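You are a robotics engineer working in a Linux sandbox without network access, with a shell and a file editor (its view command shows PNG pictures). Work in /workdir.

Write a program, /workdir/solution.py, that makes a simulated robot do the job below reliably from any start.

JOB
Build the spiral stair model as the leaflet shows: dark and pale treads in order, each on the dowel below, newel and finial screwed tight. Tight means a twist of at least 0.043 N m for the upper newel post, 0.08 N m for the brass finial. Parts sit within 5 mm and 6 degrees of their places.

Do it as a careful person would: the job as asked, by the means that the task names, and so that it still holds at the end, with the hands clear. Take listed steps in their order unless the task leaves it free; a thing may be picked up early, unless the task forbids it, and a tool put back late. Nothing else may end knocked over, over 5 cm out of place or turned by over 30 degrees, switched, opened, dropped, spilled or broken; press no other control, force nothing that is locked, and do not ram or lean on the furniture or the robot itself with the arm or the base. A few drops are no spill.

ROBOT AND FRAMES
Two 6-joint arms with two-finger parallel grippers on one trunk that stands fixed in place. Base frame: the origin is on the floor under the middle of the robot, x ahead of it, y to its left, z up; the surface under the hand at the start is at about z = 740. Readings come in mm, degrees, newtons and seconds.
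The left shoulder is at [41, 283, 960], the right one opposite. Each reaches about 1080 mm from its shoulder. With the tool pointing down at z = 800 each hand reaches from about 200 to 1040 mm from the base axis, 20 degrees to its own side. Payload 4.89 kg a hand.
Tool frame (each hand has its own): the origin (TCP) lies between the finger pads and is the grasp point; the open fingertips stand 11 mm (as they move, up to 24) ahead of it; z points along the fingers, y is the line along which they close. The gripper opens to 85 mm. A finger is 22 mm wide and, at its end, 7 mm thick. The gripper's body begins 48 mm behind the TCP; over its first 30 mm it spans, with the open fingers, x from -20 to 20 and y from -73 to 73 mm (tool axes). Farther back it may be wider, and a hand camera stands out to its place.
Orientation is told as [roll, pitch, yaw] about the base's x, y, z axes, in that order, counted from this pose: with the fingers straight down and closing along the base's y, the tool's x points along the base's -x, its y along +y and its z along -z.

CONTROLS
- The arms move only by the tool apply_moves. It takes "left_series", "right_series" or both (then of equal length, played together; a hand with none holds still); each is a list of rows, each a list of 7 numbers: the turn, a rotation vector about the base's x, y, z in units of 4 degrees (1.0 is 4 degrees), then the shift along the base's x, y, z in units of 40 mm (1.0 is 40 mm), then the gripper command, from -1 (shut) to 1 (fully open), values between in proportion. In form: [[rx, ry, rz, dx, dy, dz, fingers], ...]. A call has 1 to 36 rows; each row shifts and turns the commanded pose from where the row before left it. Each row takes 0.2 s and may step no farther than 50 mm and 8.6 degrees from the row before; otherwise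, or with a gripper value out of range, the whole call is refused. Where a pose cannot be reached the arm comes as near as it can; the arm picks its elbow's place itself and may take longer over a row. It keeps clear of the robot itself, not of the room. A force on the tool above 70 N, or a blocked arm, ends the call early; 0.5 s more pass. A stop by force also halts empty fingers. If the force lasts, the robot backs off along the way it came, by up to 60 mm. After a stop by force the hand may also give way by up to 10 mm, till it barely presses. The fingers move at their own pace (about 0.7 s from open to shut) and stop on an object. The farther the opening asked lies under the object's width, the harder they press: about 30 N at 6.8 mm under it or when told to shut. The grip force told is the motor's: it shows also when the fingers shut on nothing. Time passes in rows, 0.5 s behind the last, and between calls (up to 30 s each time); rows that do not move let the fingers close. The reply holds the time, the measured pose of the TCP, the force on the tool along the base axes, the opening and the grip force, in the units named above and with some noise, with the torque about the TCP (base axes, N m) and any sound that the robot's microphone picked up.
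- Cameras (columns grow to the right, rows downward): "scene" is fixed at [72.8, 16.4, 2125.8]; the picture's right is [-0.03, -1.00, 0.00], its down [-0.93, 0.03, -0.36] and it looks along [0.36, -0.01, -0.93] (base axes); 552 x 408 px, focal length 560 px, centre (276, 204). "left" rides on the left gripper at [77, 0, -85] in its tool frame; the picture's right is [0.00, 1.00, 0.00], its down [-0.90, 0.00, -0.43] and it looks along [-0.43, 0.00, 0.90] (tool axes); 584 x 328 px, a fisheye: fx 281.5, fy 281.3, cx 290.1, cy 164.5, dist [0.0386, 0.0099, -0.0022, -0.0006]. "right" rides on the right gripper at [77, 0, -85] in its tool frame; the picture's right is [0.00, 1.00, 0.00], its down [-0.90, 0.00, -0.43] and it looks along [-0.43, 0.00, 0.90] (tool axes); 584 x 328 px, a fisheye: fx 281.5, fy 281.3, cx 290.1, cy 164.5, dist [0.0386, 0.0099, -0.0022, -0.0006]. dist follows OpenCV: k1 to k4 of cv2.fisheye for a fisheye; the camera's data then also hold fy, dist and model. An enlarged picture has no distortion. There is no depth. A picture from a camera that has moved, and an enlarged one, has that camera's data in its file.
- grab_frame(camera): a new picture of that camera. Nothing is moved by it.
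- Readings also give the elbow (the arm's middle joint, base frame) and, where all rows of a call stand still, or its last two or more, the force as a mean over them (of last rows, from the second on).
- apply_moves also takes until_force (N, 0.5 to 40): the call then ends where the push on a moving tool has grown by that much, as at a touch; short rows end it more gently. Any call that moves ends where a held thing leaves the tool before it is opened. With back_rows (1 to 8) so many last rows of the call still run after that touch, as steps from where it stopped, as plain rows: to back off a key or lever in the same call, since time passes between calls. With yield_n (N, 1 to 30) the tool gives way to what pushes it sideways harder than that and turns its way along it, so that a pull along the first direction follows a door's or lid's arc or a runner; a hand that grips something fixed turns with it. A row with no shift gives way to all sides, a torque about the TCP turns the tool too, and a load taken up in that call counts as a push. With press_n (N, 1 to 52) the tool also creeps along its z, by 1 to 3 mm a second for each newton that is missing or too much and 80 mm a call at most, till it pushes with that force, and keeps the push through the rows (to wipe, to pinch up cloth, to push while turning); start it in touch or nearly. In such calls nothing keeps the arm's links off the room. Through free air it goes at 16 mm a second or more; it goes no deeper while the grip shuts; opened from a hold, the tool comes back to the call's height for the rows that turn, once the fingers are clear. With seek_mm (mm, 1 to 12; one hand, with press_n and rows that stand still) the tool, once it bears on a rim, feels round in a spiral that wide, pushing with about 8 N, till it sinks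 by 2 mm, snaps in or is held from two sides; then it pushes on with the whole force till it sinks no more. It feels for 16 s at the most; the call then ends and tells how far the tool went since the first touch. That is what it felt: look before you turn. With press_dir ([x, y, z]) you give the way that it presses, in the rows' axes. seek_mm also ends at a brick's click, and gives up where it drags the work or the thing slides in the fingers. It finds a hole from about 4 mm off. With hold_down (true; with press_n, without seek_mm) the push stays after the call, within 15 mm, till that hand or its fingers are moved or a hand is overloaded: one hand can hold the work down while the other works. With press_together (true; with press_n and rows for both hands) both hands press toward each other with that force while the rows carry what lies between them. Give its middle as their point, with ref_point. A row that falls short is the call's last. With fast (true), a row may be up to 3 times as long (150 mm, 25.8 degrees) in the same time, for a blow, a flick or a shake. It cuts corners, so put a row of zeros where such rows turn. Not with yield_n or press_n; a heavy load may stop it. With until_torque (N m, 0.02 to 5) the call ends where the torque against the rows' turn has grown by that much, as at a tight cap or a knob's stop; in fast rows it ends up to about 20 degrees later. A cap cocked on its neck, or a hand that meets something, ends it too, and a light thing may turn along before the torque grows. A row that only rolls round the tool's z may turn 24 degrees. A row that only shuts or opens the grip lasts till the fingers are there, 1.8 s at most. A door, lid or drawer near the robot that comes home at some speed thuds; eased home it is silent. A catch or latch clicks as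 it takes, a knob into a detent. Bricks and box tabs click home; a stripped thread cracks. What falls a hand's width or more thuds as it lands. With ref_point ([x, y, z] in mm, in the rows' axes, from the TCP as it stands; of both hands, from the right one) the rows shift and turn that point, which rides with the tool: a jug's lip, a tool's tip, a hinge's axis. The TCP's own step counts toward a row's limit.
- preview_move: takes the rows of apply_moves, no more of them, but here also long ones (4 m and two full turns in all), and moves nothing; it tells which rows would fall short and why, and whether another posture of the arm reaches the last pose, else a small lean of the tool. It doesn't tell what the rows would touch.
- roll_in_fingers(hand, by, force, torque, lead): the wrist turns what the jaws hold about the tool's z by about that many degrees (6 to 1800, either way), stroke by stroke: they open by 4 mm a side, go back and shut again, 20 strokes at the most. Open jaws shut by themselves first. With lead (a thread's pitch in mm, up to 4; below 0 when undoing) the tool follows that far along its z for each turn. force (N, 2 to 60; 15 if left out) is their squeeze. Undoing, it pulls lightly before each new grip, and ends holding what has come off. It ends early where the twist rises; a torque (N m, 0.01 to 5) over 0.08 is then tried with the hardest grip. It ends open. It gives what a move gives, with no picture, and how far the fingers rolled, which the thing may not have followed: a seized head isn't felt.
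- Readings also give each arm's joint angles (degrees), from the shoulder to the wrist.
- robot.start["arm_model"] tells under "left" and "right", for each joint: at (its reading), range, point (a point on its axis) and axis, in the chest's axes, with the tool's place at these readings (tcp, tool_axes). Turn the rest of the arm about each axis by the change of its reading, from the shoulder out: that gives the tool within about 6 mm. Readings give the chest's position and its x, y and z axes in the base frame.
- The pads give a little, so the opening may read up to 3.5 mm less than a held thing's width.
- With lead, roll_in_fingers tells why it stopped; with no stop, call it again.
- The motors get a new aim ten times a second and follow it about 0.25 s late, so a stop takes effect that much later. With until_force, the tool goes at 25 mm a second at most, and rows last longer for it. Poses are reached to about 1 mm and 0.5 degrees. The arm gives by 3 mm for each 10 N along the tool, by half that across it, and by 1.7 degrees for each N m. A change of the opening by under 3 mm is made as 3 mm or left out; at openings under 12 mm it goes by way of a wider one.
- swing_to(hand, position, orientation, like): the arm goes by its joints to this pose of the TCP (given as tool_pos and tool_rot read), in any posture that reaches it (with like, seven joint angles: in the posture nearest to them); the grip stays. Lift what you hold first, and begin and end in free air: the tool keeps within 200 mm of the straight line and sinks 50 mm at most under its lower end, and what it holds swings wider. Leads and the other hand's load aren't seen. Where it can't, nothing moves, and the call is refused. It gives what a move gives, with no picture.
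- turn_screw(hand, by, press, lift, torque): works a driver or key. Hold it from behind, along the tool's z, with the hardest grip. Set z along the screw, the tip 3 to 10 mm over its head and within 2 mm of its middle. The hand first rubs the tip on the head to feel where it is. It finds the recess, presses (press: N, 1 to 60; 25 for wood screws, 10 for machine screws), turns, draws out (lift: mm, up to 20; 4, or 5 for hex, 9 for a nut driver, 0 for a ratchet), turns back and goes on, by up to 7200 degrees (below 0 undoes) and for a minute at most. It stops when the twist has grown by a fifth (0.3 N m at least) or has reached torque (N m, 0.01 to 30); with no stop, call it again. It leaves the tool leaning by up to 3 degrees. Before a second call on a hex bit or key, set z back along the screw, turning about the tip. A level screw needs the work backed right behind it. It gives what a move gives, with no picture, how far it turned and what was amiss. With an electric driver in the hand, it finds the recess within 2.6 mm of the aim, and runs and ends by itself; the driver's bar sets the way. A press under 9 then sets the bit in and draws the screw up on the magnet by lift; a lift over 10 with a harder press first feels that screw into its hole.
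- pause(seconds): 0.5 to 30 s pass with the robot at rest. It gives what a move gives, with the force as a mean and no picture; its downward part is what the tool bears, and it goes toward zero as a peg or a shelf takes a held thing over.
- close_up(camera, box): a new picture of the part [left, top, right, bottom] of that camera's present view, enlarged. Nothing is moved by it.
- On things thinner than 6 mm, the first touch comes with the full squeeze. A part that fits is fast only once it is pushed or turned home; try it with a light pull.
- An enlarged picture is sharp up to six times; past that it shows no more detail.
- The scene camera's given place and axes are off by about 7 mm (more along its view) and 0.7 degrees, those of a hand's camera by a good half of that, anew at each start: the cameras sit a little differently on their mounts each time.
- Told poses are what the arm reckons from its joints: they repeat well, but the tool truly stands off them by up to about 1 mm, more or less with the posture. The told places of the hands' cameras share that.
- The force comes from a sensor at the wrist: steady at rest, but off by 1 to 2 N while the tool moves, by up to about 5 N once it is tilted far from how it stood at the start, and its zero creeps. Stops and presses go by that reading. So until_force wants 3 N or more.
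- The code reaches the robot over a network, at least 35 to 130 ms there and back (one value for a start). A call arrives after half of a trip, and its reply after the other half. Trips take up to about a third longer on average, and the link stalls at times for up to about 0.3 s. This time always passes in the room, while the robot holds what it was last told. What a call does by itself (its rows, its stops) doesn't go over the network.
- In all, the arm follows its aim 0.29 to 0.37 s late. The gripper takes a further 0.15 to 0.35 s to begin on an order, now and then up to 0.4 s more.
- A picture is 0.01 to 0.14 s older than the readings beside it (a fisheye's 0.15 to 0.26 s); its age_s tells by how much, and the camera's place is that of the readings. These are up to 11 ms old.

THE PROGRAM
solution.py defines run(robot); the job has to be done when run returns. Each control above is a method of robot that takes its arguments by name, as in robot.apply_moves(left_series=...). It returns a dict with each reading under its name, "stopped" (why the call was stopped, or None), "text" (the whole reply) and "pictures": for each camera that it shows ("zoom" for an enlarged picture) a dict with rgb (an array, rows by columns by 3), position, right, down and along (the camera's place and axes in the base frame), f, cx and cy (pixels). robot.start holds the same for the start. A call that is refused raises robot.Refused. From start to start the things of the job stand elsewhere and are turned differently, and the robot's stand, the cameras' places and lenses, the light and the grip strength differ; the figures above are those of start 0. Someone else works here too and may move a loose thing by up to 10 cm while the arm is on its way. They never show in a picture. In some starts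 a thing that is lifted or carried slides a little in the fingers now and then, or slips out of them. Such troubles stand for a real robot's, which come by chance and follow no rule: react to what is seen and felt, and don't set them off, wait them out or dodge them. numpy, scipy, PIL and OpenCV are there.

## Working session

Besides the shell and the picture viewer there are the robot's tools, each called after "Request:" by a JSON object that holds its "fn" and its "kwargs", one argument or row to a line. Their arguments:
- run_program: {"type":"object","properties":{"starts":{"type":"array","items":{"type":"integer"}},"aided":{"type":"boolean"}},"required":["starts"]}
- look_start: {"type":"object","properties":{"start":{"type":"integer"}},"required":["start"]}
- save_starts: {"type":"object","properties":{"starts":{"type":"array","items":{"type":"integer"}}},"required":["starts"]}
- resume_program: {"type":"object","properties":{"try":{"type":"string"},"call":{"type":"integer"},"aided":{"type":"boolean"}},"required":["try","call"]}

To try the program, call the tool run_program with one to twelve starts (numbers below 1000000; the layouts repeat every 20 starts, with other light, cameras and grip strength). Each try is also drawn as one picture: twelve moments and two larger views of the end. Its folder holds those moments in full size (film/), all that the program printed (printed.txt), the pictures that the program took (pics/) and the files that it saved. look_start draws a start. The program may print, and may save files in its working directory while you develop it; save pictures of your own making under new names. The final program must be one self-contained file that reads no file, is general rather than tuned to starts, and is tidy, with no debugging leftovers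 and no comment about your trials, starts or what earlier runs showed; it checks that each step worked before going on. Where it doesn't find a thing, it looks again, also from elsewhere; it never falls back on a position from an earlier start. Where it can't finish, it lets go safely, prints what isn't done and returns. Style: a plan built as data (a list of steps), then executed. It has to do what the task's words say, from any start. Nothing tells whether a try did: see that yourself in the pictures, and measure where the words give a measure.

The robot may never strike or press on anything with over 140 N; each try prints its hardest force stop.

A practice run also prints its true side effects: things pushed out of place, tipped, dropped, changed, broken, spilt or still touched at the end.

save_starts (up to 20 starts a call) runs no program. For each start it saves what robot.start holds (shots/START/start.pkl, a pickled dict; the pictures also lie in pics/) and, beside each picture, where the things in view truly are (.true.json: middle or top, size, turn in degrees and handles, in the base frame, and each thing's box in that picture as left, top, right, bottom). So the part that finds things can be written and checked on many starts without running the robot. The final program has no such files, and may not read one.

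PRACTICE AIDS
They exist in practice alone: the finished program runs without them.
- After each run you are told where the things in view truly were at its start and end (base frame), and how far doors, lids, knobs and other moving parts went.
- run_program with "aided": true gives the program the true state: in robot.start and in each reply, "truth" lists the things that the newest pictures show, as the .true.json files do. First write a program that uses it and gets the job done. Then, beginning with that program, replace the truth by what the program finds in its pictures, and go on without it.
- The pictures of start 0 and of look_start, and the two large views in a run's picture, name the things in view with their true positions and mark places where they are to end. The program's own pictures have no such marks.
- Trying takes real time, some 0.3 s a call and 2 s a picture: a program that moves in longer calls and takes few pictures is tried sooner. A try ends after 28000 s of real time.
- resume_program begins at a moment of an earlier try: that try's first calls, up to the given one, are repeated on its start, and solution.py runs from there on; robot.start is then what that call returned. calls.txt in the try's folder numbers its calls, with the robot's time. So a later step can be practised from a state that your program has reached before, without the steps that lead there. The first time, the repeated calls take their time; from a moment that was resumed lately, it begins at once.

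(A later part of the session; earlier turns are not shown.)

```bash
cd /workdir/dev; cat p3_find.py
```

```text
# ---------------------------------------------------------------- finding things on the table

CELL = 2.0
CHART_X, CHART_Y = np.arange(150, 1200, CELL), np.arange(-750, 750, CELL)
FLAT = (9, 9, 0.3, 0.1, 0.1, 12)
AREAS = {"brass": (250, 2500), "wood": (500, 12000)}


def tints(view):
    """Redness, blueness and brightness of each pixel, as logarithms counted from the table's green."""
    light = np.log(view.smooth + 3)
    tint = np.stack([light[..., 0] - light[..., 1], light[..., 2] - light[..., 1], light[..., 1]], -1)
    green = (tint[..., 0] < -0.15) & (tint[..., 1] > -0.25) & (tint[..., 2] > 3.6)
    return tint - (np.median(tint[green], axis=0) if green.sum() > 500 else np.float32([-0.31, -0.03, 4.6]))


def materials(tint):
    red, blue, light = np.moveaxis(tint, -1, 0)
    table = (red < 0.15) & (blue > -0.25)
    brass = (blue < -0.52) & (red < 0.5 - 0.3 * blue)
    plain = ~table & (blue > -0.16) & (red < 0.43)
    cherry = ~brass & (red > 0.73)
    return {"table": table, "brass": brass, "grey": plain & (light < 0.15), "paper": plain & (light > 0.15),
            "cherry": cherry, "tread": ~(table | brass | plain | cherry), "wood": ~(table | brass | plain)}


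class Chart:
    """A map of the table: for each material, the share of the views that show it at each place."""

    def __init__(self, views, z):
        self.z = z
        places = np.stack(np.broadcast_arrays(CHART_X[:, None], CHART_Y, z), -1)
        votes, count = {}, 0
        for view in views:
            seen = view.shows(places)
            count = count + seen
            for name, there in materials(view.sample(view.project(places), tints(view))).items():
                votes[name] = votes.get(name, 0) + (there & seen)
        self.unseen = count == 0
        self.share = {name: np.float32(v / np.maximum(count, 1)) for name, v in votes.items()}

    @staticmethod
    def cells(points):
        return (np.asarray(points)[..., :2] - [CHART_X[0], CHART_Y[0]]) / CELL

    def at(self, name, points):
        i, j = np.clip(np.round(self.cells(points)), 0, [len(CHART_X) - 1, len(CHART_Y) - 1]).astype(int).T
        return self.share[name][i, j]

    def on_table(self, xy):
        """Whether this place lies well within the table's rim."""
        green = cv2.morphologyEx(np.uint8(self.share["table"] > 0.7), cv2.MORPH_OPEN, np.ones((9, 9), np.uint8))
        return green.any() and cv2.pointPolygonTest(cv2.convexHull(cv2.findNonZero(green)), tuple(self.cells(xy)[::-1]), True) * CELL > 25

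    def search(self, field, outline, yaws, least, most, around=None):
        """Poses at which the outline lies on the field, with none of it (or with `around`) next to the outline."""
        middle = (outline.max(0) + outline.min(0)) / 2
        half = int(np.linalg.norm(outline - middle, axis=1).max() / CELL) + 9
        scores = []
        for yaw in yaws:
            inside = np.zeros((2 * half + 1,) * 2, np.uint8)
            corners = carry(level((0, 0, 0), yaw), outline - middle)[:, 1::-1] / CELL + half
            cv2.fillPoly(inside, [np.int32(np.round(corners))], 1)
            distance = cv2.distanceTransform(1 - inside, cv2.DIST_L2, 3) * CELL
            ring = (distance > 5) & (distance < 13)
            score = cv2.filter2D(field, -1, np.float32(inside / inside.sum() - (around is None) * ring / ring.sum()))
            scores.append(score if around is None else score * cv2.filter2D(around, -1, np.float32(ring / ring.sum())))
        best, which, found = np.max(scores, axis=0), np.argmax(scores, axis=0), []
        while len(found) < most and best.max() > least:
            i, j = np.unravel_index(best.argmax(), best.shape)
            found.append(level((CHART_X[i], CHART_Y[j], self.z), yaws[which[i, j]]) @ frame(-middle))
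            taken = self.cells(carry(found[-1], outline))[:, ::-1]
            cv2.polylines(best, [np.int32(taken)], True, 0, 12)
            cv2.fillPoly(best, [np.int32(taken)], 0)
        return found

    def blobs(self, name, smallest, largest):
        """Middle and long direction of each patch of that material with an area between these (square mm)."""
        mask = cv2.morphologyEx(np.uint8(self.share[name] > 0.45), cv2.MORPH_CLOSE, np.ones((3, 3), np.uint8))
        count, labels = cv2.connectedComponents(mask)
        for label in range(1, count):
            i, j = np.nonzero(labels == label)
            if smallest < len(i) * CELL ** 2 < largest:
                xy = np.c_[CHART_X[i], CHART_Y[j]]
                long = np.linalg.eigh(np.cov(xy.T))[1][:, 1]
                yield xy.mean(0), float(np.degrees(np.arctan2(long[1], long[0])))


def best_views(views, points, count=2):
    """The views that show these points whole and most nearly from above."""
    def merit(view):
        return view.shows(points).mean() + 0.3 * unit(view.pose[:3, 3] - points.mean(0))[2]
    ranked = sorted(views, key=merit, reverse=True)
    return ranked[:1] + [view for view in ranked[1:count] if view.shows(points).all()]


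def slack_of(part):
    """How far a part that is at rest may be from its supposed pose, in its own axes."""
    if part.astray():
        return 3, 3, 3, 2, 2, 2
    if not part.upright():
        return 0.1, 9, 9, 25, 0.05 if part.kind == "post" else 1, 0.01
    return {"post": (3, 3, 0.7, 1, 1, 0.01), "finial": FLAT[:5] + (0.01,), "collar": FLAT[:5] + (0.01,)}.get(part.kind, FLAT)


def best_fit(views, guesses, reaches=(8, 6, 4, 2, 1)):
    """Of several guesses at a part at rest, the one that the pictures confirm best, and that share."""
    fits = [fit_model(views, MODELS[part.kind], part.pose, slack_of(part), reaches) for part in guesses]
    best = int(np.argmax([share for _, share in fits]))
    return Part(guesses[best].kind, fits[best][0]), fits[best][1]


def shade_of(view, pose):
    """Whether the tread at this pose is dark or pale."""
    spots = carry(pose, grid([12, 20, 28, 60, 70, 80], [-8, 0, 8], [0]))
    spots = spots[view.shows(spots) | (np.arange(len(spots)) < 3)]
    red, blue, light = np.median(view.sample(view.project(spots), tints(view)), axis=0)
    return "pale" if light - 3 * (red + blue) > -0.68 else "dark"


def blueness(view, pose, points):
    return float(np.median(view.sample(view.project(carry(pose, points)), tints(view))[:, 1]))


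def lacks_dowel(view, pose):
    """Whether the place of this tread's dowel is in view and shows no brass, as on an underside."""
    dowel, wood = DOWEL + rod(1.0, 2, 4), grid([15, 25, 60, 70], [-6, 0, 6], [0])
    contrast = blueness(view, pose, wood) - blueness(view, pose, dowel)
    log("dowel?", contrast) if contrast < 0.6 else None
    return view.shows(carry(pose, dowel)).all() and contrast < 0.42


def end_for_end(part):
    about = frame(part.middle())
    return Part(part.kind, about @ level((0, 0, 0), 180) @ inv(about) @ part.pose)


def fit_brass(view, middle, yaw, floor, long):
    """Fit the collar, the finial or, if it may be so long, the lying post to a patch of brass."""
    ways = [("collar", 0, STANDING), ("finial", 0, STANDING)] + list(product(["finial"] + long * ["post"], (0, 180), [LYING]))
    reaches = (7, 5, 3, 2, 1, 0.6)
    part, share = best_fit([view], [resting(kind, middle, yaw + end, way, floor) for kind, end, way in ways], reaches)
    if part.kind != "post":
        return part, share
    beside_stud = grid([0], [-4.5, 4.5], np.linspace(4, STUD - 2, 5))
    return best_fit([view], [max((part, end_for_end(part)), key=lambda way: blueness(view, way.pose, beside_stud))], reaches)


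def find_flat_parts(views):
    """The treads and the landing, where they lie flat on the table."""
    chart, found = Chart(views, TABLE + 9), []
    for kind, material, most in (("pale", "tread", 18), ("landing", "cherry", 3)):
        for pose in chart.search(chart.share[material], OUTLINES[kind], np.arange(0, 360, 7.5), 0.4, most):
            guess = Part(kind, at_height(pose, TABLE + THICK))
            if chart.on_table(guess.middle()[:2]):
                seen = best_views(views, carry(guess.pose, OUTLINES[kind]), 1)
                part, share = best_fit(seen, [guess, end_for_end(guess)])
                log("flat", kind, part.pose[:2, 3], share) if share < 0.75 else None
                if share > 0.6:
                    found.append(Part(shade_of(seen[0], part.pose), part.pose) if kind == "pale" else part)
    return found


def find_standing_post(views):
    """The post, if it stands in its stand or on the table."""
    field = cv2.GaussianBlur(np.mean([Chart(views, TABLE + z).share["brass"] for z in (35, 60, 85, 105)], axis=0), (0, 0), 1.5)
    i, j = np.unravel_index(field.argmax(), field.shape)
    log("standing post", CHART_X[i], CHART_Y[j], field.max())
    return [resting("post", (CHART_X[i], CHART_Y[j]), 0, floor=TABLE + 3)] if field.max() > 0.65 else []


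def find_unknown(views, material):
    """Things of this material on the table or the plinth; a close look has to tell what they are and how they lie."""
    chart = Chart(views, TABLE + 14)
    return [Part(material, level([*xy, TABLE], yaw)) for xy, yaw in chart.blobs(material, *AREAS[material]) if chart.on_table(xy)]


def find_fixtures(views):
    """The plinth (its yaw is known only up to a quarter turn), the post's stand and the leaflet."""
    top = Chart(views, PLINTH_TOP)
    grey, found = top.share["grey"] + 0.7 * top.share["brass"], []
    for pose in top.search(grey + 0.7 * top.share["wood"], PLINTH, np.arange(0, 90, 5.0), 0.45, 1, top.share["table"]):
        found.append(best_fit(best_views(views, carry(pose, PLINTH)), [Part("plinth", pose)])[0])
    found += [Part("stand", pose) for pose in top.search(grey, STAND, np.arange(0, 90, 15.0), 0.45, 1, top.share["table"])]
    floor = Chart(views, TABLE)
    ahead = np.roll(floor.share["table"], int(14 / CELL), axis=0)
    strip = np.array([[0, -1, 0], [8, -1, 0], [8, 1, 0], [0, 1, 0]]) * [1, LEAFLET_WIDTH / 2, 1]
    found += [Part("leaflet", pose) for pose in floor.search(floor.share["paper"] * ahead, strip, np.arange(-40, 41, 2.0), 0.2, 1)]
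    return found


def fit_near(views, part, reach, slack, model=None):
    """Fit a part near its supposed pose; if that fails, from guesses round it."""
    reaches = (reach, 0.7 * reach, 0.4 * reach, 1.2, 0.7, 0.5)
    best = (part, 0.0)
    for shift in [np.zeros(3)] + list(polar(1.4 * reach, np.arange(0, 360, 60))):
        pose, share = fit_model(views, model or MODELS[part.kind], shifted(part.pose, shift), slack, reaches)
        best = max(best, (Part(part.kind, pose), share), key=lambda fit: fit[1])
        if share > 0.75:
            break
    return best


def fit_mount(fits, pose, start):
    """The camera's correction and the part's, six numbers each, that agree with all views; and the typical miss."""
    slack = np.array([5, 5, 5, 0.6, 0.6, 0.6, 20, 20, 0.7, 0.2, 0.2, 10])

    def errors(x):
        return np.concatenate([misses(view, matches, pose @ nudge(x[6:]), view.told @ nudge(x[:6])) for view, matches in fits])

    rough = least_squares(lambda x: np.r_[errors(x), x / slack], start).x
    best = least_squares(lambda x: np.r_[errors(x) / np.sqrt(1 + errors(x) ** 2 / 0.3), x / slack], rough).x
    return best, float(np.percentile(np.abs(errors(best)), 75))


def fit_stray(views, kind, xy, floor, known):
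    """Fit a tread or landing that lies any way up near this place, on the floor or on other things, and is none of the known."""
    chart, fits = Chart([views[0].without(part.body() for part in known)], floor + 20), []
    field = np.where(chart.unseen, np.float32(0.3), chart.share["wood"])
    wall = np.array([[-16, -9, 0], [92, -9, 0], [92, 9, 0], [-16, 9, 0]])
    for outline, rolls in ((OUTLINES[kind], (0, 180)), (wall, (90, -90))):
        for place in chart.search(field, outline, np.arange(0, 180 if rolls[0] else 360, 5.0), 0.25, 2):
            middle = carry(place, (outline.max(0) + outline.min(0)) / 2)
            for roll, end, (rise, pitch) in product(rolls, (0, 180), ((0, 0), (0, 13), (0, -13), (18, 0))):
                if np.linalg.norm(middle[:2] - xy) < 60:
                    guess = resting(kind, middle, yaw_of(place) + end, turn("y", pitch) @ turn("x", roll), floor + rise)
                    pose, share = fit_model(views, SOLIDS[kind], guess.pose, (9, 9, 9, 15, 10, 10), (8, 6, 4, 2, 1))
                    fits.append((Part(kind, pose), share))
    fresh = [fit for fit in fits if all(np.linalg.norm(fit[0].middle() - part.middle()) > 10 for part in known)]
    return max(fresh, key=lambda fit: fit[1], default=(None, 0.0))


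def fit_in_hand(view, part, hand_pose):
    """Fit a held part. The pads leave it free to slide along them and to pitch, but hardly anything else."""
    heading = part.pose if part.kind in OUTLINES else part.pose @ level((0, 0, 0), yaw_of(inv(part.pose) @ hand_pose))
    pads = hand_pose @ frame((0, 0, 12))
    best, slack = (part, 0.0), (1.5, 1, 0.7, 0.15, 1.0, 3 if part.kind in OUTLINES else 0.01)
    for pitch in (0, 8, -8, 16, -16, 28, -28, 42, -42):
        guess = Part(part.kind, pads @ frame(axes=turn("y", pitch)) @ inv(pads) @ heading)
        best = max(best, fit_near([view], guess, 3, np.add(slack, [0, 0, 0, 0, 3 * bool(pitch), 0])), key=lambda fit: fit[1])
        if best[1] > 0.6:
            break
    return Part(part.kind, best[0].pose @ inv(heading) @ part.pose), best[1]


def fit_newel(view, pose, stud):
    """Find the newel by the four rims on its top. Returns the shift from this pose, and how well they show."""
    shifts = grid(np.arange(-5, 5, 0.12), np.arange(-5, 5, 0.12), [0])
    light = np.log(cv2.GaussianBlur(view.rgb, (0, 0), 0.12 * view.scale(pose[:3, 3])) + 15)
    brass = np.clip((light[..., 1] - light[..., 2] - 0.3) / 0.15, 0, 1)
    score = 0
    for radius, z in ((6.0, -1.0), (5.2, 0), (3.0, stud - 1.2), (2.0, stud)):
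        rims = [carry(pose, polar(radius + by, np.arange(0, 360, 10), z)) for by in (-0.2, 0.2)]
        inner, outer = (view.project(shifts[:, None] + rim) for rim in rims)
        step = np.linalg.norm(view.sample(inner, light) - view.sample(outer, light), axis=2)
        score = score + np.mean(np.tanh(step / 0.25) * view.sample(inner, brass), axis=1) / 4
    return shifts[score.argmax()], float(score.max())


def newel_top(pose, shoulder):
    """The body of what stands of the newel above this pose."""
    return carry(at_height(pose, shoulder), np.r_[rod(6.5, min(pose[2, 3] - shoulder, 0), 0), rod(3.5, 0, LOWER_STUD)])


def fit_on_newel(view, guesses, shoulder):
    """Of several guesses at a part on the newel, the one that the picture confirms best, and that share."""
    kind, fits = guesses[0].kind, []
    model = Turned(POST_PROFILE, (-50, STUD)) if kind == "post" else MODELS[kind]
    for guess in guesses:
        covers = [newel_top(guess.pose, shoulder)] if isinstance(model, Faces) and guess.pose[2, 3] < shoulder + LOWER_STUD else []
        fits.append(fit_model([view.without(covers)], model, guess.pose, (0.7, 0.7, 3, 0.3, 0.3, 4 if kind in OUTLINES else 0.01)))
    pose, share = max(fits, key=lambda fit: fit[1])
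    return Part(kind, pose), share
```

```bash
cd /workdir/dev; cat p4_cell.py
```

```text
# ---------------------------------------------------------------- the table, and moving about over it

LOOKOUT = 1110.0
SURVEY = [(450, 400, 15), (740, 400, 8), (700, 120, 5), (450, 120, 15)]
SURVEY_AGAIN = [(360, 560, 15), (680, 560, 15), (780, 280, -8), (620, 0, -8), (360, 100, 15)]
CALIBRATION = [(0, 0, 190, 0), (0, 0, 310, 110), (0, 0, 310, -110), (90, 0, 190, 0), (-90, 0, 190, 0), (0, 25, 190, 0)]
HOVER = 45.0
CROSSING = TABLE + 110.0
MARGIN = 18.0
UPWARD = list(grid([0], [0], [0, 30, 60, 90, 120, 160, 200, 250, 300]))
SIDEWARD = list(polar(110.0, np.arange(0, 360, 45), np.array([[0], [80], [160], [260]])).reshape(-1, 3))


class Cell:
    """The two hands and what is known of the things round them.

    The plinth's frame has its x along the first tread; built parts are kept in that frame.
    feared holds places where a lost part may be, doubted those where a part was not found as it should be.
    """

    def __init__(self, robot):
        readings = dict(robot.start)
        self.hands = [Hand(robot, side, readings) for side in ("left", "right")]
        self.fixtures, self.loose, self.built, self.feared, self.doubted = {}, [], [], [], []

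    @property
    def plinth(self):
        return self.fixtures["plinth"]

    def stair(self):
        return [Part(part.kind, self.plinth.pose @ part.pose) for part in self.built]

    def has(self, kind):
        return any(part.kind == kind for part in self.built)

    def shoulder(self):
        return UPPER_SHOULDER if self.has("post") else LOWER_SHOULDER

    def tip(self):
        return self.shoulder() + (STUD if self.has("post") else LOWER_STUD)

    def missing(self, kinds):
        """How many parts of these kinds are neither built in nor known to lie about."""
        return sum(kind in kinds for _, kind in PLAN) - sum(part.kind in kinds for part in self.built + self.loose)

    def model_bodies(self):
        """The bodies of the newel and of what is built on it."""
        return [carry(self.plinth.pose, rod(10, 0, self.tip() - PLINTH_TOP))] + [part.body() for part in self.stair()]

    def obstacles(self, but=None):
        parts = list(self.fixtures.values()) + self.loose + self.stair() + self.feared
        return np.concatenate([[[0, 0, -1e3]]] + [part.body() for part in parts if part is not but])

    # ---- travel

    def room(self, hand, pose, points):
        """The least room round the hand and what it holds."""
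        room = hand.clearance(pose, points, hand.gap)
        if hand.held:
            body = BODIES[hand.held.kind]
            room = min(room, box_distance(carry(inv(pose @ hand.hold), points), np.array([[body.min(0), body.max(0)]])),
                       carry(pose @ hand.hold, body)[:, 2].min() - TABLE)
        return room

    def clear(self, hand, start, goal, points, least):
        return all(self.room(hand, pose, points) > least for pose in hand.line(start, goal, 25))

    def exits(self, hand, pose, lowest, offsets, points):
        """Poses in free air that a straight line joins to this one, each with its cost."""
        least = np.clip(self.room(hand, pose, points) - 1.5, -1, 10)
        ends = [(np.abs(by).sum(), shifted(at_height(pose, max(pose[2, 3], lowest)), by)) for by in offsets]
        return [(cost, end) for cost, end in ends if self.room(hand, end, points) > MARGIN and self.clear(hand, pose, end, points, least)]

    def way(self, hand, start, goal, offsets):
        """The lowest clear way: out into free air, across and in. Empty if there is none."""
        points = self.obstacles()
        lowest = CROSSING if np.linalg.norm((goal - start)[:2, 3]) > 60 else min(start[2, 3], goal[2, 3])
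        pairs = product(*(self.exits(hand, pose, lowest, offsets, points) for pose in (start, goal)))
        for (_, out), (_, into) in sorted(pairs, key=lambda pair: pair[0][0] + pair[1][0])[:300]:
            if self.clear(hand, out, into, points, MARGIN):
                return [out, into, goal]
        return []

    def route(self, hand, goal):
        """A clear way to the goal; where there is no direct one, by way of a pose high over the hand's side of the table."""
        home = tool((450, 330 * hand.sign, LOOKOUT), 0)
        for stops, offsets in product(([goal], [home, goal]), (UPWARD, UPWARD + SIDEWARD)):
            ways = [self.way(hand, a, b, offsets) for a, b in zip([hand.pose] + stops, stops)]
            if all(ways):
                return sum(ways, [])
        raise Trouble(f"the {hand.side} hand has no clear way")

    def travel(self, hand, goal):
        for other in self.hands:
            if other is not hand:
                self.park(other)
        stopped = hand.move(*self.route(hand, goal))
        if hand.held and stopped:
            hand.feel()
            hand.check_hold()
        if stopped or difference(hand.pose, goal)[0] > 6:
            raise Trouble(f"the {hand.side} hand was stopped on its way")

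    def park(self, hand):
        goal = tool((360, 540 * hand.sign, LOOKOUT), 0)
        if difference(hand.pose, goal)[0] > 20:
            hand.move(*self.route(hand, goal))

    def nearest_hands(self, point):
        return sorted(self.hands, key=lambda hand: -hand.sign * point[1])

    # ---- looking

    def look(self, points, distance, leans=(22, 5, -12), yaws=ROUND_YAWS, hands=None):
        """An enlarged picture of these points, from the first viewpoint that a hand can take."""
        middle, obstacles = (points.max(0) + points.min(0)) / 2, self.obstacles()
        for farther in (0, 50, 110, 180):
            for lean in leans:
                for hand in hands or self.nearest_hands(middle):
                    for yaw in yaws:
                        pose = looking_at(middle, distance + farther, yaw, lean)
                        if hand.arm.reaches(pose) and self.room(hand, pose, obstacles) > 22:
                            self.travel(hand, pose)
                            return hand.zoom(points)
        raise Trouble("no viewpoint is within reach")

    def survey(self, spots):
        views = []
        for hand in self.hands:
            hand.jaws(85)
            for x, y, lean in spots:
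                self.travel(hand, tool((x, y * hand.sign, LOOKOUT), 0, lean))
                views.append((hand, hand.enlarge((126, 0, 454, 328))))
        return views

    def take_stock(self, survey):
        """Work out from the survey's pictures where everything is."""
        for hand, view in survey:
            view.pose = view.told @ hand.mount
        views = [view for _, view in survey]
        found = {part.kind: part for part in find_fixtures(views)}
        if "plinth" not in found:
            raise Trouble("the plinth is not to be seen")
        if self.built:
            turns = [found["plinth"].pose @ level((0, 0, 0), yaw) for yaw in (0, 90, 180, 270)]
            found["plinth"].pose = min(turns, key=lambda pose: difference(pose, self.plinth.pose)[1])
        self.fixtures.update(found)
        views = [view.without(self.model_bodies() + [part.body() for part in [found.get("leaflet")] if part]) for view in views]
        self.loose = [part for part in find_flat_parts(views) if all(np.linalg.norm(part.middle() - at) > 30 for at in self.doubted)]
        self.doubted = []
        views = [view.without([carry(part.pose, HANDRAIL) for part in self.loose if part.kind == "landing"]) for view in views]
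        if not self.has("post"):
            self.loose += find_standing_post(views)
        views = [view.without([carry(part.pose, rod(11, -POST_LENGTH, STUD)) for part in self.loose if part.kind == "post"]) for view in views]
        self.loose += find_unknown(views, "brass")
        if self.missing(OUTLINES) > 0:
            sides = [carry(self.plinth.pose, [a, b, a - 24 * UP, b - 24 * UP]) for a, b in zip(PLINTH, np.roll(PLINTH, 1, axis=0))]
            self.loose += find_unknown([view.without(sides + [part.body() for part in self.loose]) for view in views], "wood")
        log("stock", " ".join(part.kind[:2] for part in self.loose))

    def calibrate(self, hand):
        """Find how the camera sits on the hand, from several views of one tread."""
        treads = [part for part in self.loose if part.kind in SHADES]
        points = self.obstacles()
        for part in sorted(treads, key=lambda part: np.linalg.norm(part.middle()[:2] - [520, 280 * hand.sign]))[:3]:
            start, fits, six, spread = part.pose, [], np.zeros(12), 1.0
            for yaw, lean, distance, aside in CALIBRATION:
                pose = shifted(looking_at(part.middle(), distance, yaw, lean), (0, aside, 0))
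                while self.room(hand, pose, points) < 22 and pose[2, 3] < LOOKOUT:
                    pose = shifted(pose, -20 * pose[:3, :3] @ CAMERA_LOOKS)
                self.travel(hand, pose)
                view = hand.zoom(part.body(), 1.4)
                seen, share = fit_near([view], part, 8, (9, 9, 5, 0.5, 0.5, 9))
                log("cal", hand.side, seen.pose[:3, 3], share) if share < 0.8 else None
                if share > 0.6:
                    fits.append((view, match_edges(view, MODELS[part.kind], seen.pose, 0.5)[0]))
                    six, spread = fit_mount(fits, start, six)
                    hand.mount, part.pose = nudge(six[:6]), start @ nudge(six[6:])
            log("mount", hand.side, six[:6], len(fits), spread)
            if len(fits) >= len(CALIBRATION) - 1 and spread < 0.3:
                return
            hand.mount = np.eye(4)
        raise Trouble(f"the {hand.side} camera could not be calibrated")

    def measure_plinth(self):
        """Look straight down on the top tread, or on the plinth; while that is bare, turn its frame to the dowel."""
        stair = self.stair()
        for mark in [part for part in stair if part.kind in OUTLINES][-1:] + [self.plinth]:
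            if mark is self.plinth:
                view = self.look(carry(mark.pose, 1.08 * PLINTH), 340)
                covers = self.model_bodies()
            else:
                view = self.look(carry(mark.pose, 1.2 * OUTLINES[mark.kind]), 240)
                covers = [newel_top(mark.pose, self.shoulder())]
            seen, share = fit_near([view.without(covers)], mark, 6, FLAT)
            log("plinth by", mark.kind, (inv(mark.pose) @ seen.pose)[:3, 3], yaw_of(inv(mark.pose) @ seen.pose), share)
            if share > 0.45:
                break
        else:
            raise Trouble("the plinth is not where it was")
        pose = seen.pose @ inv(mark.pose) @ self.plinth.pose
        self.plinth.pose = level((*pose[:2, 3], PLINTH_TOP), yaw_of(pose))
        if not stair:
            turns = [self.plinth.pose @ level((0, 0, 0), yaw) for yaw in (0, 90, 180, 270)]
            spots = HOLE + grid([-1, 0, 1], [-1, 0, 1], [5])
            redness = [np.median(view.sample(view.project(carry(pose, spots)), tints(view))[:, 0]) for pose in turns]
            self.plinth.pose = turns[int(np.argmax(redness))]
            log("dowel", yaw_of(self.plinth.pose), np.array(redness))

    def floor_at(self, xy):
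        return PLINTH_TOP if np.abs(carry(inv(self.plinth.pose), [*xy, 0])[:2]).max() < PLINTH.max() else TABLE

    def identify_brass(self, thing):
        """Look closely at a brass thing. Returns the part that it is, or None."""
        xy, long = thing.pose[:2, 3], self.missing(["post"]) > 0
        floor = self.floor_at(xy)
        view = self.look(rod(70 if long else 32, 0, 20) + [*xy, floor], 200).without(self.model_bodies())
        for middle, yaw in Chart([view], floor + 11).blobs("brass", *AREAS["brass"]):
            if np.linalg.norm(middle - xy) < 25:
                part, share = fit_brass(view, middle, yaw, floor, long)
                log("brass", part.kind, part.pose[:3, 3], part.pose[:3, 2], share)
                if share > 0.45:
                    return part
        return None

    def identify_wood(self, thing):
        """Look at a wooden thing from above and from three sides. Returns the part that it is, or None."""
        xy = thing.pose[:2, 3]
        points = rod(75, 0, 40) + [*xy, self.floor_at(xy)]
        views = [self.look(points, 260)]
        views += [self.look(points, 240, (-8, 5), [yaw + by for by in (0, 25, -25, 50, -50)]) for yaw in (0, 120, -120)]
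        views = [view.without(self.model_bodies()) for view in views]
        log("wood at", xy, "t", self.hands[0].readings["time"])
        kinds = [kind for kind, like in (("pale", SHADES), ("landing", ["landing"])) if self.missing(like) > 0]
        known = [part for part in self.loose if part.kind in OUTLINES]
        part, share = max((fit_stray(views, kind, xy, self.floor_at(xy), known) for kind in kinds), key=lambda fit: fit[1])
        log("wood", part and part.kind, part and part.pose[:3, 3], part and part.pose[2, :3], share)
        if share < 0.45:
            return None
        return Part(shade_of(views[0], part.pose), part.pose) if part.kind in SHADES else part

    def identify(self, kind):
        """Look closely at unknown things for as long as a wooden part, or a brass one of this kind, is missing."""
        for number, thing in enumerate(self.loose):
            if thing.kind == "wood" and self.missing(OUTLINES) > 0:
                self.loose[number] = self.identify_wood(thing) or Part("unknown", thing.pose)
            elif thing.kind == "brass" and kind in DIAMETER and self.missing([kind]) > 0:
                self.loose[number] = self.identify_brass(thing) or thing
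        if self.missing(OUTLINES) <= 0:
            self.loose = [part for part in self.loose if part.kind not in ("wood", "unknown")]

    def measure_post(self, post):
        """Measure a standing post from two sides. False if it is not there."""
        middle = carry(post.pose, rod(14, -POST_LENGTH + 20, STUD))
        views = [self.look(middle, 260, (-15, 0), [yaw + by for by in (0, 30, -30, 180)]) for yaw in (-45, 45)]
        seen, share = fit_near(views, post, 6, (6, 6, 2.5, 3, 3, 0.01), Turned(POST_PROFILE, (-90, STUD)))
        log("post", seen.pose[:3, 3] - post.pose[:3, 3], tilt_of(seen.pose), share)
        post.pose = seen.pose
        return share > 0.5

    def inspect(self, hand, part):
        """Measure a part closely, from where the hand stands."""
        view = hand.zoom(part.body(), 1.3)
        flat = part.kind in OUTLINES
        seen, share = fit_near([view], part, 5 if flat else 3, slack_of(part), SOLIDS[part.kind] if part.astray() else None)
        log("inspect", part.kind, seen.pose[:3, 3] - part.pose[:3, 3], difference(seen.pose, part.pose)[1], share)
        other = part.kind in SHADES and (shade_of(view, seen.pose) != part.kind or (part.upright() and lacks_dowel(view, seen.pose)))
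        if other or share < (0.65 if flat and not part.astray() else 0.45):
            self.doubted.append(part.middle())
            raise Trouble(f"the {part.kind} part is not where it was")
        if part.kind != "post" or not part.upright():
            part.pose = seen.pose

    # ---- taking and putting

    @staticmethod
    def can_hold(hand, pose, grip, points, rises=(0, HOVER)):
        """Whether the hand can hold a part that has this pose, and come and go from above."""
        poses = [backed(pose @ grip.pose, rise) for rise in rises]
        return all(hand.arm.reaches(pose, 4.0) and hand.clearance(pose, points, grip.opening) > 2.5 for pose in poses)

    def free_spots(self, kind, points):
        """Middles of empty patches of the table where a part may be put down."""
        reach = np.ptp(BODIES[kind][:, :2], axis=0).max() / 2 + 35
        spots = sorted(grid(np.arange(400, 841, 55), np.arange(-440, 441, 55)), key=lambda xy: np.hypot(xy[0] - 520, abs(xy[1]) - 230))
        return [xy for xy in spots if np.linalg.norm(points[:, :2] - xy, axis=1).min() > reach]

    def pick(self, hand, part, grip):
        hand.jaws(grip.opening)
        self.travel(hand, backed(part.pose @ grip.pose, HOVER + 15 * (part.kind == "post" and part.upright())))
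        self.inspect(hand, part)
        goal = part.pose @ grip.pose
        if hand.move(backed(goal, HOVER - 5), backed(goal, 12), step=5, until_force=8) or hand.move(goal, step=2.5, until_force=6):
            hand.move(backed(hand.pose, HOVER), step=10)
            self.doubted.append(part.middle())
            raise Trouble(f"the fingers met something at the {part.kind} part")
        hand.settle(goal, 0.8)
        hand.jaws(0)
        log("grip", hand.side, grip.name, hand.gap)
        hand.held, hand.hold = part, inv(hand.pose) @ part.pose
        self.loose.remove(part)
        if abs(hand.gap - grip.width) > min(4, grip.width / 2):
            self.let_go(hand, grip.opening)
            raise Trouble(f"the {part.kind} part is not in the fingers")

    @staticmethod
    def let_go(hand, opening):
        hand.jaws(opening)
        hand.held = hand.hold = None
        hand.move(backed(hand.pose, HOVER), step=12)

    def put_down(self, hand, pose):
        part, width = Part(hand.held.kind, pose), hand.gap
        goal = pose @ inv(hand.hold)
        self.travel(hand, raised(goal, HOVER))
        zero = hand.feel()
        if hand.sink(hand.height - HOVER + 8, zero, 5, 6):
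            hand.sink(hand.height - 12, zero, 1.5, 4)
        log("put down", hand.pose[:3, 3] - goal[:3, 3])
        self.let_go(hand, width + 11)
        self.loose.append(Part("wood", level([*part.middle()[:2], TABLE], 0)) if part.astray() else part)
```

```bash
cd /workdir/dev; cat p5_job.py; cat dbg.py; cat x_drop.py
```

```text
# ---------------------------------------------------------------- the job

TORQUE = {"post": 0.09, "finial": 0.14}
PITCH = 1.0
TRIES = 8
ASIDE = [(x, side * y, 0) for x, y in ((-36, 0), (-46, 0), (-20, 42), (-42, 22), (-20, 53), (0, 60)) for side in (1, -1)[:1 + bool(y)]]
AIMS = [np.zeros(3)] * 2 + list(polar(1.2, np.arange(0, 360, 90)))


class Job(Cell):
    """Carries out the plan's steps."""

    def __init__(self, robot):
        super().__init__(robot)
        self.tried, self.ready = [], False

    def step(self, number):
        """Where a tread or the landing is to end; the lowest is number 0."""
        return self.plinth.pose @ level((0, 0, (number + 1) * THICK), number * STEP_ANGLE)

    def seats(self, kind):
        """Where the next part, of this kind, is to end; a round one may end at any yaw."""
        if kind in OUTLINES:
            return [self.step(sum(part.kind in OUTLINES for part in self.built))]
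        return [level((*self.plinth.pose[:2, 3], COLLAR_TOP if kind == "collar" else UPPER_SHOULDER), yaw) for yaw in ROUND_YAWS]

    def prepare(self, spots):
        for hand in self.hands:
            hand.move(at_height(hand.pose, LOOKOUT))
        survey = self.survey(spots)
        self.take_stock(survey)
        for hand in self.hands:
            self.calibrate(hand)
        self.take_stock(survey)
        self.measure_plinth()
        self.ready = True
        self.make_way()

    # ---- choosing

    def takes(self, part, grips, points):
        for grip in grips:
            for hand in self.nearest_hands(part.middle()):
                failed = any(hand is other and max(difference(part.pose @ grip.pose, pose)) < 4 for other, pose in self.tried[-2:])
                if not failed and self.can_hold(hand, part.pose, grip, points):
                    yield hand, grip

    def sighting_pose(self, hand, kind, grip, seat, points):
        """A tool pose that has the held part beside the newel's tip and both in the camera's view, or None."""
        over = at_height(seat, self.tip() + DEPTH[kind] + 22)
        tip = rod(7.5, self.shoulder(), self.tip()) + [*seat[:2, 3], 0]
        for aside in ASIDE:
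            place = shifted(over, turn("z", yaw_of(over @ grip.pose)) @ aside)
            pose = place @ grip.pose
            if all(hand.arm.reaches(at, 2.0) and hand.clearance(at, points, grip.width) > 10 for at in (over @ grip.pose, pose)):
                if hand.would_see(pose, grip.width, tip, [Part(kind, place).body()]):
                    return pose
        return None

    def first_move(self, part, detours, points):
        """Hand, grip and goal of the first move that brings the part to its seat, by way of so many places on the table."""
        if not detours:
            for hand, grip in self.takes(part, fitting_grips(part), points):
                for seat in self.seats(part.kind):
                    lift = self.tip() + DEPTH[part.kind] - seat[2, 3]
                    if self.can_hold(hand, seat, grip, points, (0, lift / 2, lift)):
                        if self.sighting_pose(hand, part.kind, grip, seat, points) is not None:
                            return hand, grip, seat
            return None
        if detours == 2 and (part.upright() or part.kind in OUTLINES):
            return None
        takes = list(islice(self.takes(part, moving_grips(part), points), 4))
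        for xy, yaw in product(self.free_spots(part.kind, points)[:24] if takes else [], ROUND_YAWS):
            for hand, grip in takes:
                there = resting(part.kind, xy, yaw, grip.attitude if detours == 1 else LYING)
                if self.can_hold(hand, there.pose, grip, points):
                    if self.first_move(resting(part.kind, xy, yaw) if detours == 1 else there, detours - 1, points):
                        return hand, grip, there.pose
                    break
        return None

    def take(self, part, hand, grip):
        self.tried.append((hand, part.pose @ grip.pose))
        self.pick(hand, part, grip)

    def shift(self, part, hand, grip, goal):
        self.take(part, hand, grip)
        self.lift(hand)
        self.put_down(hand, goal)

    def make_way(self):
        """Move aside the parts that the growing stair would shut in."""
        for kind in ("collar", "finial"):
            self.identify(kind)
        steps = [kind for _, kind in PLAN if kind in OUTLINES]
        stair = np.concatenate([Part(kind, self.step(number)).body() for number, kind in enumerate(steps)])
        for part in [part for part in self.loose if part.kind in MODELS and part.kind != "post" and not part.astray()]:
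            points = self.obstacles(part)
            if not any(self.takes(part, moving_grips(part), np.r_[points, stair])):
                moves = (self.first_move(part, detours, points) for detours in (1, 2))
                move = next(filter(None, moves), None)
                log("make way", part.kind, move is not None)
                if move:
                    self.shift(part, *move)

    def fetch(self, kind):
        """Take a part of this kind, a stray one first, in a grip that fits it on the newel. Returns hand, grip and seat."""
        for _ in range(5):
            self.identify(kind)
            parts = [part for part in self.loose if part.kind == kind]
            if kind == "post" and parts and parts[0].upright() and parts[0].pose[2, 3] < LOWER_SHOULDER and not self.measure_post(parts[0]):
                self.loose.remove(parts[0])
                continue
            parts.sort(key=lambda part: np.linalg.norm(part.middle() - self.plinth.pose[:3, 3]))
            choices = sorted(product(parts, range(3)), key=lambda choice: (not choice[0].astray(), choice[1]))
            moves = ((part, detours, self.first_move(part, detours, self.obstacles(part))) for part, detours in choices)
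            part, detours, move = next((found for found in moves if found[2]), (None, 0, None))
            if move is None:
                break
            if not detours:
                self.take(part, *move[:2])
                return move
            self.shift(part, *move)
        self.tried = []
        raise Trouble(f"no {kind} part is to be had")

    # ---- fitting

    def over_newel(self, hand):
        return np.linalg.norm((hand.pose @ hand.hold - self.plinth.pose)[:2, 3]) < 10

    def lift(self, hand):
        """Lift the held part off the table, or off the newel."""
        if self.over_newel(hand):
            stopped = hand.move(raised(hand.pose, max(self.tip() + 15 - hand.height, 1)), step=4, until_force=12)
        else:
            stopped = hand.move(raised(hand.pose, HOVER), step=8)
        hand.check_hold()
        if stopped:
            raise Trouble(f"the {hand.held.kind} part could not be lifted")
        self.feared = []

    def sight(self, hand, grip, seat):
        """With the part held beside the newel's tip, measure both from the same place. Returns the corrected seat."""
        kind = hand.held.kind
        newel = level((*self.plinth.pose[:2, 3], self.shoulder()), 0)
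        pose = self.sighting_pose(hand, kind, grip, seat, self.obstacles())
        if pose is None:
            raise Trouble(f"the {kind} part cannot be brought to the newel in this grip")
        self.travel(hand, pose)
        held = Part(kind, hand.pose @ hand.hold)
        seen, share = fit_in_hand(hand.zoom(held.body()[BODIES[kind][:, 0] < 75], 1.3), held, hand.pose)
        by, sure = fit_newel(hand.zoom(carry(newel, rod(12, 0, STUD))), newel, self.tip() - self.shoulder())
        change = inv(held.pose) @ seen.pose
        log("sight", change[:3, 3], Rotation.from_matrix(change[:3, :3]).as_rotvec(degrees=True), share, "newel", by[:2], sure)
        if share > 0.45:
            hand.hold = inv(hand.pose) @ seen.pose
        if share <= 0.45 or max(difference(inv(hand.hold), grip.pose)) > 7:
            raise Trouble(f"the {kind} part has shifted in the fingers")
        if sure < 0.38:
            raise Trouble("the newel is not where it was")
        self.plinth.pose = shifted(self.plinth.pose, by)
        return shifted(seat, by)

    def thread(self, hand, seat, rim):
        """Bring the held part over the newel and down past the rim at this z.

        Returns the force on the free hand, or None if the part does not go on.
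        """
        def with_underside_at(z):
            return at_height(seat, z + DEPTH[kind]) @ inv(hand.hold)

        kind, tip = hand.held.kind, self.tip()
        self.feared = self.places_on_newel(kind)
        hand.move(at_height(with_underside_at(0), hand.pose[2, 3]), with_underside_at(tip + 4), step=20)
        hand.settle(with_underside_at(tip + 4))
        zero = hand.feel()
        hand.check_hold()
        if not hand.move(with_underside_at(rim + 3), step=2.5, until_force=6):
            hand.settle(with_underside_at(rim + 3))
            if hand.sink(rim - 4, zero, 1.5, 7):
                return zero
        log("missed", hand.height - rim)
        return None

    def lower(self, hand, seat, zero):
        """Slide the held part down the newel and onto the dowel. False if it does not come down to its seat."""
        bottom, axis = seat[2, 3] - DEPTH[hand.held.kind], frame(seat[:3, 3])
        log("on", (inv(seat) @ hand.pose @ hand.hold)[:2, 3])
        for twist in (2, -4, 6, -8, None):
            if hand.sink(bottom + DOWEL_HEIGHT + 2, zero, 4, 14):
                hand.sink(bottom - 3, zero, 1.5, 7)
            log("seat", hand.height - bottom)
            if twist is None or not bottom + 3 < hand.height < bottom + DOWEL_HEIGHT + 4:
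                break
            hand.move(raised(hand.pose, 4), axis @ level((0, 0, 4), twist) @ inv(axis) @ hand.pose, step=4)
        return hand.height < bottom + 3

    def release(self, hand, grip, seat):
        """Let go of a part on the newel, and see that it sits in its place."""
        kind = hand.held.kind
        self.let_go(hand, grip.opening)
        part = Part(kind, seat)
        seen, share = fit_on_newel(hand.zoom(part.body()[BODIES[kind][:, 2] > -50], 1.3), [part], self.shoulder())
        at = inv(seat) @ seen.pose
        log("placed", at[:3, 3], yaw_of(at), tilt_of(at), share)
        if share < 0.45 or max(difference(seen.pose, seat)) > 4.5:
            raise Trouble(f"the {kind} part does not sit in its place")
        self.count_in(part)

    def count_in(self, part):
        self.built.append(Part(part.kind, inv(self.plinth.pose) @ part.pose))
        self.tried, self.feared = [], []

    def stack(self, kind):
        hand, grip, seat = self.fetch(kind)
        for aim in AIMS:
            self.lift(hand)
            seat = self.sight(hand, grip, seat)
            zero = self.thread(hand, shifted(seat, aim), self.shoulder())
            if zero is not None and self.lower(hand, seat, zero):
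                return self.release(hand, grip, seat)
        raise Trouble(f"the {kind} part does not go down to its seat")

    def set_on_stud(self, hand, grip, seat):
        """Lower the held part over the stud till its thread bears. Returns the corrected seat."""
        for aim in AIMS:
            self.lift(hand)
            seat = self.sight(hand, grip, seat)
            zero = self.thread(hand, shifted(seat, aim), self.tip() - 0.5)
            if zero is not None:
                hand.sink(self.shoulder(), zero, 1.0, 4)
                return seat
        raise Trouble(f"the {hand.held.kind} part does not go on the stud")

    def screw(self, kind):
        hand, grip, seat = self.fetch(kind)
        if not self.over_newel(hand):
            seat = self.set_on_stud(hand, grip, seat)
        log("caught", (inv(seat) @ hand.pose @ hand.hold)[:3, 3])
        self.feared = self.places_on_newel(kind)
        for _ in range(10):
            stopped = hand.roll(by=360, lead=PITCH, torque=TORQUE[kind])
            if "twist" in (stopped or "") and hand.readings["fingers rolled"] < 60:
                log("tight", hand.height - seat[2, 3] + DEPTH[kind])
                return self.release(hand, grip, seat)
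            hand.move(tool((*seat[:2, 3], hand.pose[2, 3]), yaw_of(hand.pose) + 180), step=2)
        raise Trouble(f"the {kind} part does not come tight")

    # ---- second tries

    def places_on_newel(self, kind):
        seat = self.seats(kind)[0]
        return [Part(kind, at_height(seat, z)) for z in np.arange(seat[2, 3], self.tip() + DEPTH[kind] + 3, 5)]

    def unload(self, hand):
        """Put what the hand holds back where it was taken from; failing that, let go of it."""
        hand.feel()
        if hand.held and hand.gap > 2.5 and hand.opening == 0:
            try:
                if self.over_newel(hand):
                    self.lift(hand)
                self.put_down(hand, self.resting_place(hand))
            except Trouble as trouble:
                print(trouble)
        if hand.held:
            self.let_go(hand, hand.gap + 11)
        if self.ready and np.linalg.norm((hand.pose - self.plinth.pose)[:2, 3]) < 60:
            hand.move(raised(hand.pose, max(self.shoulder() + 55 - hand.pose[2, 3], 0)), step=12)

    def resting_place(self, hand):
        part, points = hand.held, self.obstacles()
        if not (part.kind == "post" and part.upright()) and np.linalg.norm((part.pose - self.plinth.pose)[:2, 3]) > 60:
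            return part.pose
        for xy in self.free_spots(part.kind, points):
            for yaw in ROUND_YAWS:
                pose = resting(part.kind, xy, yaw).pose
                if all(hand.clearance(raised(pose, rise) @ inv(hand.hold), points, hand.gap + 11) > 2.5 for rise in (0, HOVER)):
                    return pose
        raise Trouble(f"there is no room to put the {part.kind} part down")

    def search_newel(self, kind):
        """See whether a part was left on the newel; it is either in its place or to be taken again."""
        places = self.feared = self.places_on_newel(kind)
        view = self.look(np.r_[places[0].body(), places[-1].body()], 260, (-5, 8, 22))
        yaws = (0, 7, -7) if kind in OUTLINES else (0,)
        seen, share = fit_on_newel(view, [Part(kind, part.pose @ level((0, 0, 0), yaw)) for part in places for yaw in yaws], self.shoulder())
        log("on newel?", (inv(places[0].pose) @ seen.pose)[:3, 3], difference(seen.pose, places[0].pose)[1], share)
        self.feared = []
        if share > 0.55 and seen.pose[2, 3] > places[0].pose[2, 3] - 5:
            self.loose = [part for part in self.loose if part.kind != "wood" and (part.kind != kind or kind in SHADES)]
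            if kind not in TORQUE and max(difference(seen.pose, places[0].pose)) < 3.5:
                self.count_in(places[0])
            else:
                self.loose.append(seen)

    def recover(self, kind, spots):
        before = self.plinth.pose
        for hand in self.hands:
            self.unload(hand)
        self.take_stock(self.survey(spots))
        self.measure_plinth()
        if self.feared:
            self.search_newel(kind)
        elif difference(before, self.plinth.pose)[0] > 15:
            self.make_way()

    def do(self, action, kind):
        """Carry out one step; after each trouble, look at everything again and try anew."""
        done = len(self.built)
        for attempt in range(TRIES):
            try:
                spots = SURVEY + SURVEY_AGAIN * (attempt > 1)
                if not self.ready:
                    self.prepare(spots)
                elif attempt:
                    self.recover(kind, spots)
                if len(self.built) == done:
                    getattr(self, action)(kind)
                return True
            except Trouble as trouble:
                log("!! TROUBLE", trouble, "t", self.hands[0].readings["time"])
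                print(f"{trouble}; looking again")
        return False

    def finish(self):
        for hand in self.hands:
            try:
                self.unload(hand)
                self.park(hand)
            except Trouble as trouble:
                print(trouble)


def log(*a):
    def f(x):
        if isinstance(x, np.ndarray): return "[" + " ".join("%.1f" % v if abs(v) > 3 else "%.2f" % v for v in x.ravel()) + "]"
        if isinstance(x, (float, np.floating)): return "%.2f" % x
        return str(x)
    with open("log.txt", "a") as o: print(*map(f, a), file=o)
import os, traceback
from PIL import Image
def leaflet(job):
    robot = job.hands[0].robot
    for h in job.hands: job.park(h)
    v = View(robot.start["pictures"]["scene"])
    px = v.project(job.fixtures["leaflet"].body()[BODIES["leaflet"][:, 0] <= 155])
    lo, hi = np.clip(px.min(0), 0, v.size), np.clip(px.max(0), 0, v.size)
    r = robot.close_up(camera="scene", box=[int(x) for x in (*lo, *hi)])
    Image.fromarray(np.uint8(r["pictures"]["zoom"]["rgb"])[..., :3]).save("leaflet.png")
def misplace(job, kind, how):
    parts = sorted([p for p in job.loose if p.kind == kind], key=lambda p: np.linalg.norm(p.middle()[:2] - [520, 0]))
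    if kind == "post": job.measure_post(parts[0])
    P = job.plinth.pose
    for part in parts:
        pts = job.obstacles(part)
        free = job.free_spots("pale", pts)[:20]
        others = [p for p in job.loose if p.kind in SHADES and p is not part]
        grips, att, floor, spots = moving_grips(part)[:10], STANDING, TABLE + 45, free
        if how == "side": att, floor = turn("x", 62), TABLE + 45
        if how == "side2": att, floor = turn("x", -62), TABLE + 45
        if how == "flip": grips, att, floor = [Grip((12, 0, 3 - THICK), 33, 180, 60)], turn("y", 60) @ turn("x", 180), TABLE + 3
        if how == "edge": spots, floor = [carry(P, (x, y, 0))[:2] for x, y in ((-103, 30), (30, -103), (-30, 103))], TABLE + 50
        if how == "plinth": spots, floor = [carry(P, (x, y, 0))[:2] for x, y in ((-62, 30), (30, -62), (-30, 62))], TABLE + 50
        if how == "onto": spots = [p.middle()[:2] + [12, 8] for p in others]
        if how == "high": floor, att = TABLE + 160, turn("y", 25) @ turn("x", 15)
        if how == "lay": att, floor = turn("y", 35), TABLE + 10
        for hand, grip in job.takes(part, grips, pts):
            for xy, yaw in product(spots, ROUND_YAWS):
                there = resting(kind, xy, yaw + 20, att, floor)
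                if job.can_hold(hand, there.pose, grip, pts) and min(np.linalg.norm(pts - q, axis=1).min() for q in there.body()[::4]) > 10:
                    job.pick(hand, part, grip); job.lift(hand)
                    job.travel(hand, raised(there.pose @ inv(hand.hold), 40)); hand.move(there.pose @ inv(hand.hold), step=8, until_force=8)
                    hand.jaws(85); log("## dropped", how, xy, "t", hand.readings["time"]); return
    log("## no way to", how)
CASES = {0: ["screw"], 1: ["screw"], 2: ["screw"], 3: ["screw"], 4: ["lay"], 5: ["lay"], 6: ["lay"], 7: ["back"], 8: ["dowel", "edge"], 9: ["onto", "dowel"], 10: ["edge", "dowel"], 11: ["onto", "plinth"]}
FIRST = 126
def dowel(job):
    parts = sorted([p for p in job.loose if p.kind == "pale"], key=lambda p: np.linalg.norm(p.middle()[:2] - [520, 0]))
    for part, grips in zip(parts, (slice(-4, -2), slice(-2, None))):
        pts = job.obstacles(part)
        for hand, grip in job.takes(part, moving_grips(part)[grips], pts):
            job.pick(hand, part, grip); job.lift(hand); hand.zoom(carry(hand.pose @ hand.hold, TREAD)); job.put_down(hand, shifted(part.pose, (3, 3, 0))); break
def run(robot):
    global TRIES; TRIES = 4
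    s = int(os.getcwd().split("start")[-1])
    job = begin(robot)
    try:
        job.prepare(SURVEY)
    except Trouble as t:
        log("!! prepare", t)
    if s % 20 in (6, 7, 8, 9): leaflet(job)
    for how in CASES[(s - FIRST) % 12]:
        try:
            if how in ("screw", "back", "lay"):
                try:
                    if how == "back":
                        hand, grip, seat = job.fetch("post"); job.lift(hand); job.sight(hand, grip, seat)
                    if how == "lay": misplace(job, "post", how)
                except Trouble as t: log("!!", t)
                if how != "screw": job.recover("post", SURVEY)
                if job.do("screw", "post") and how != "lay": job.do("screw", "finial")
            else:
                try: dowel(job) if how == "dowel" else misplace(job, "pale", how)
                except Trouble as t: log("!!", t)
                job.recover("pale", SURVEY)
                save(job, 100 + len(job.built))
                job.do("stack", "pale")
            save(job, len(job.built))
        except Exception:
            log(traceback.format_exc())
    job.finish()
```

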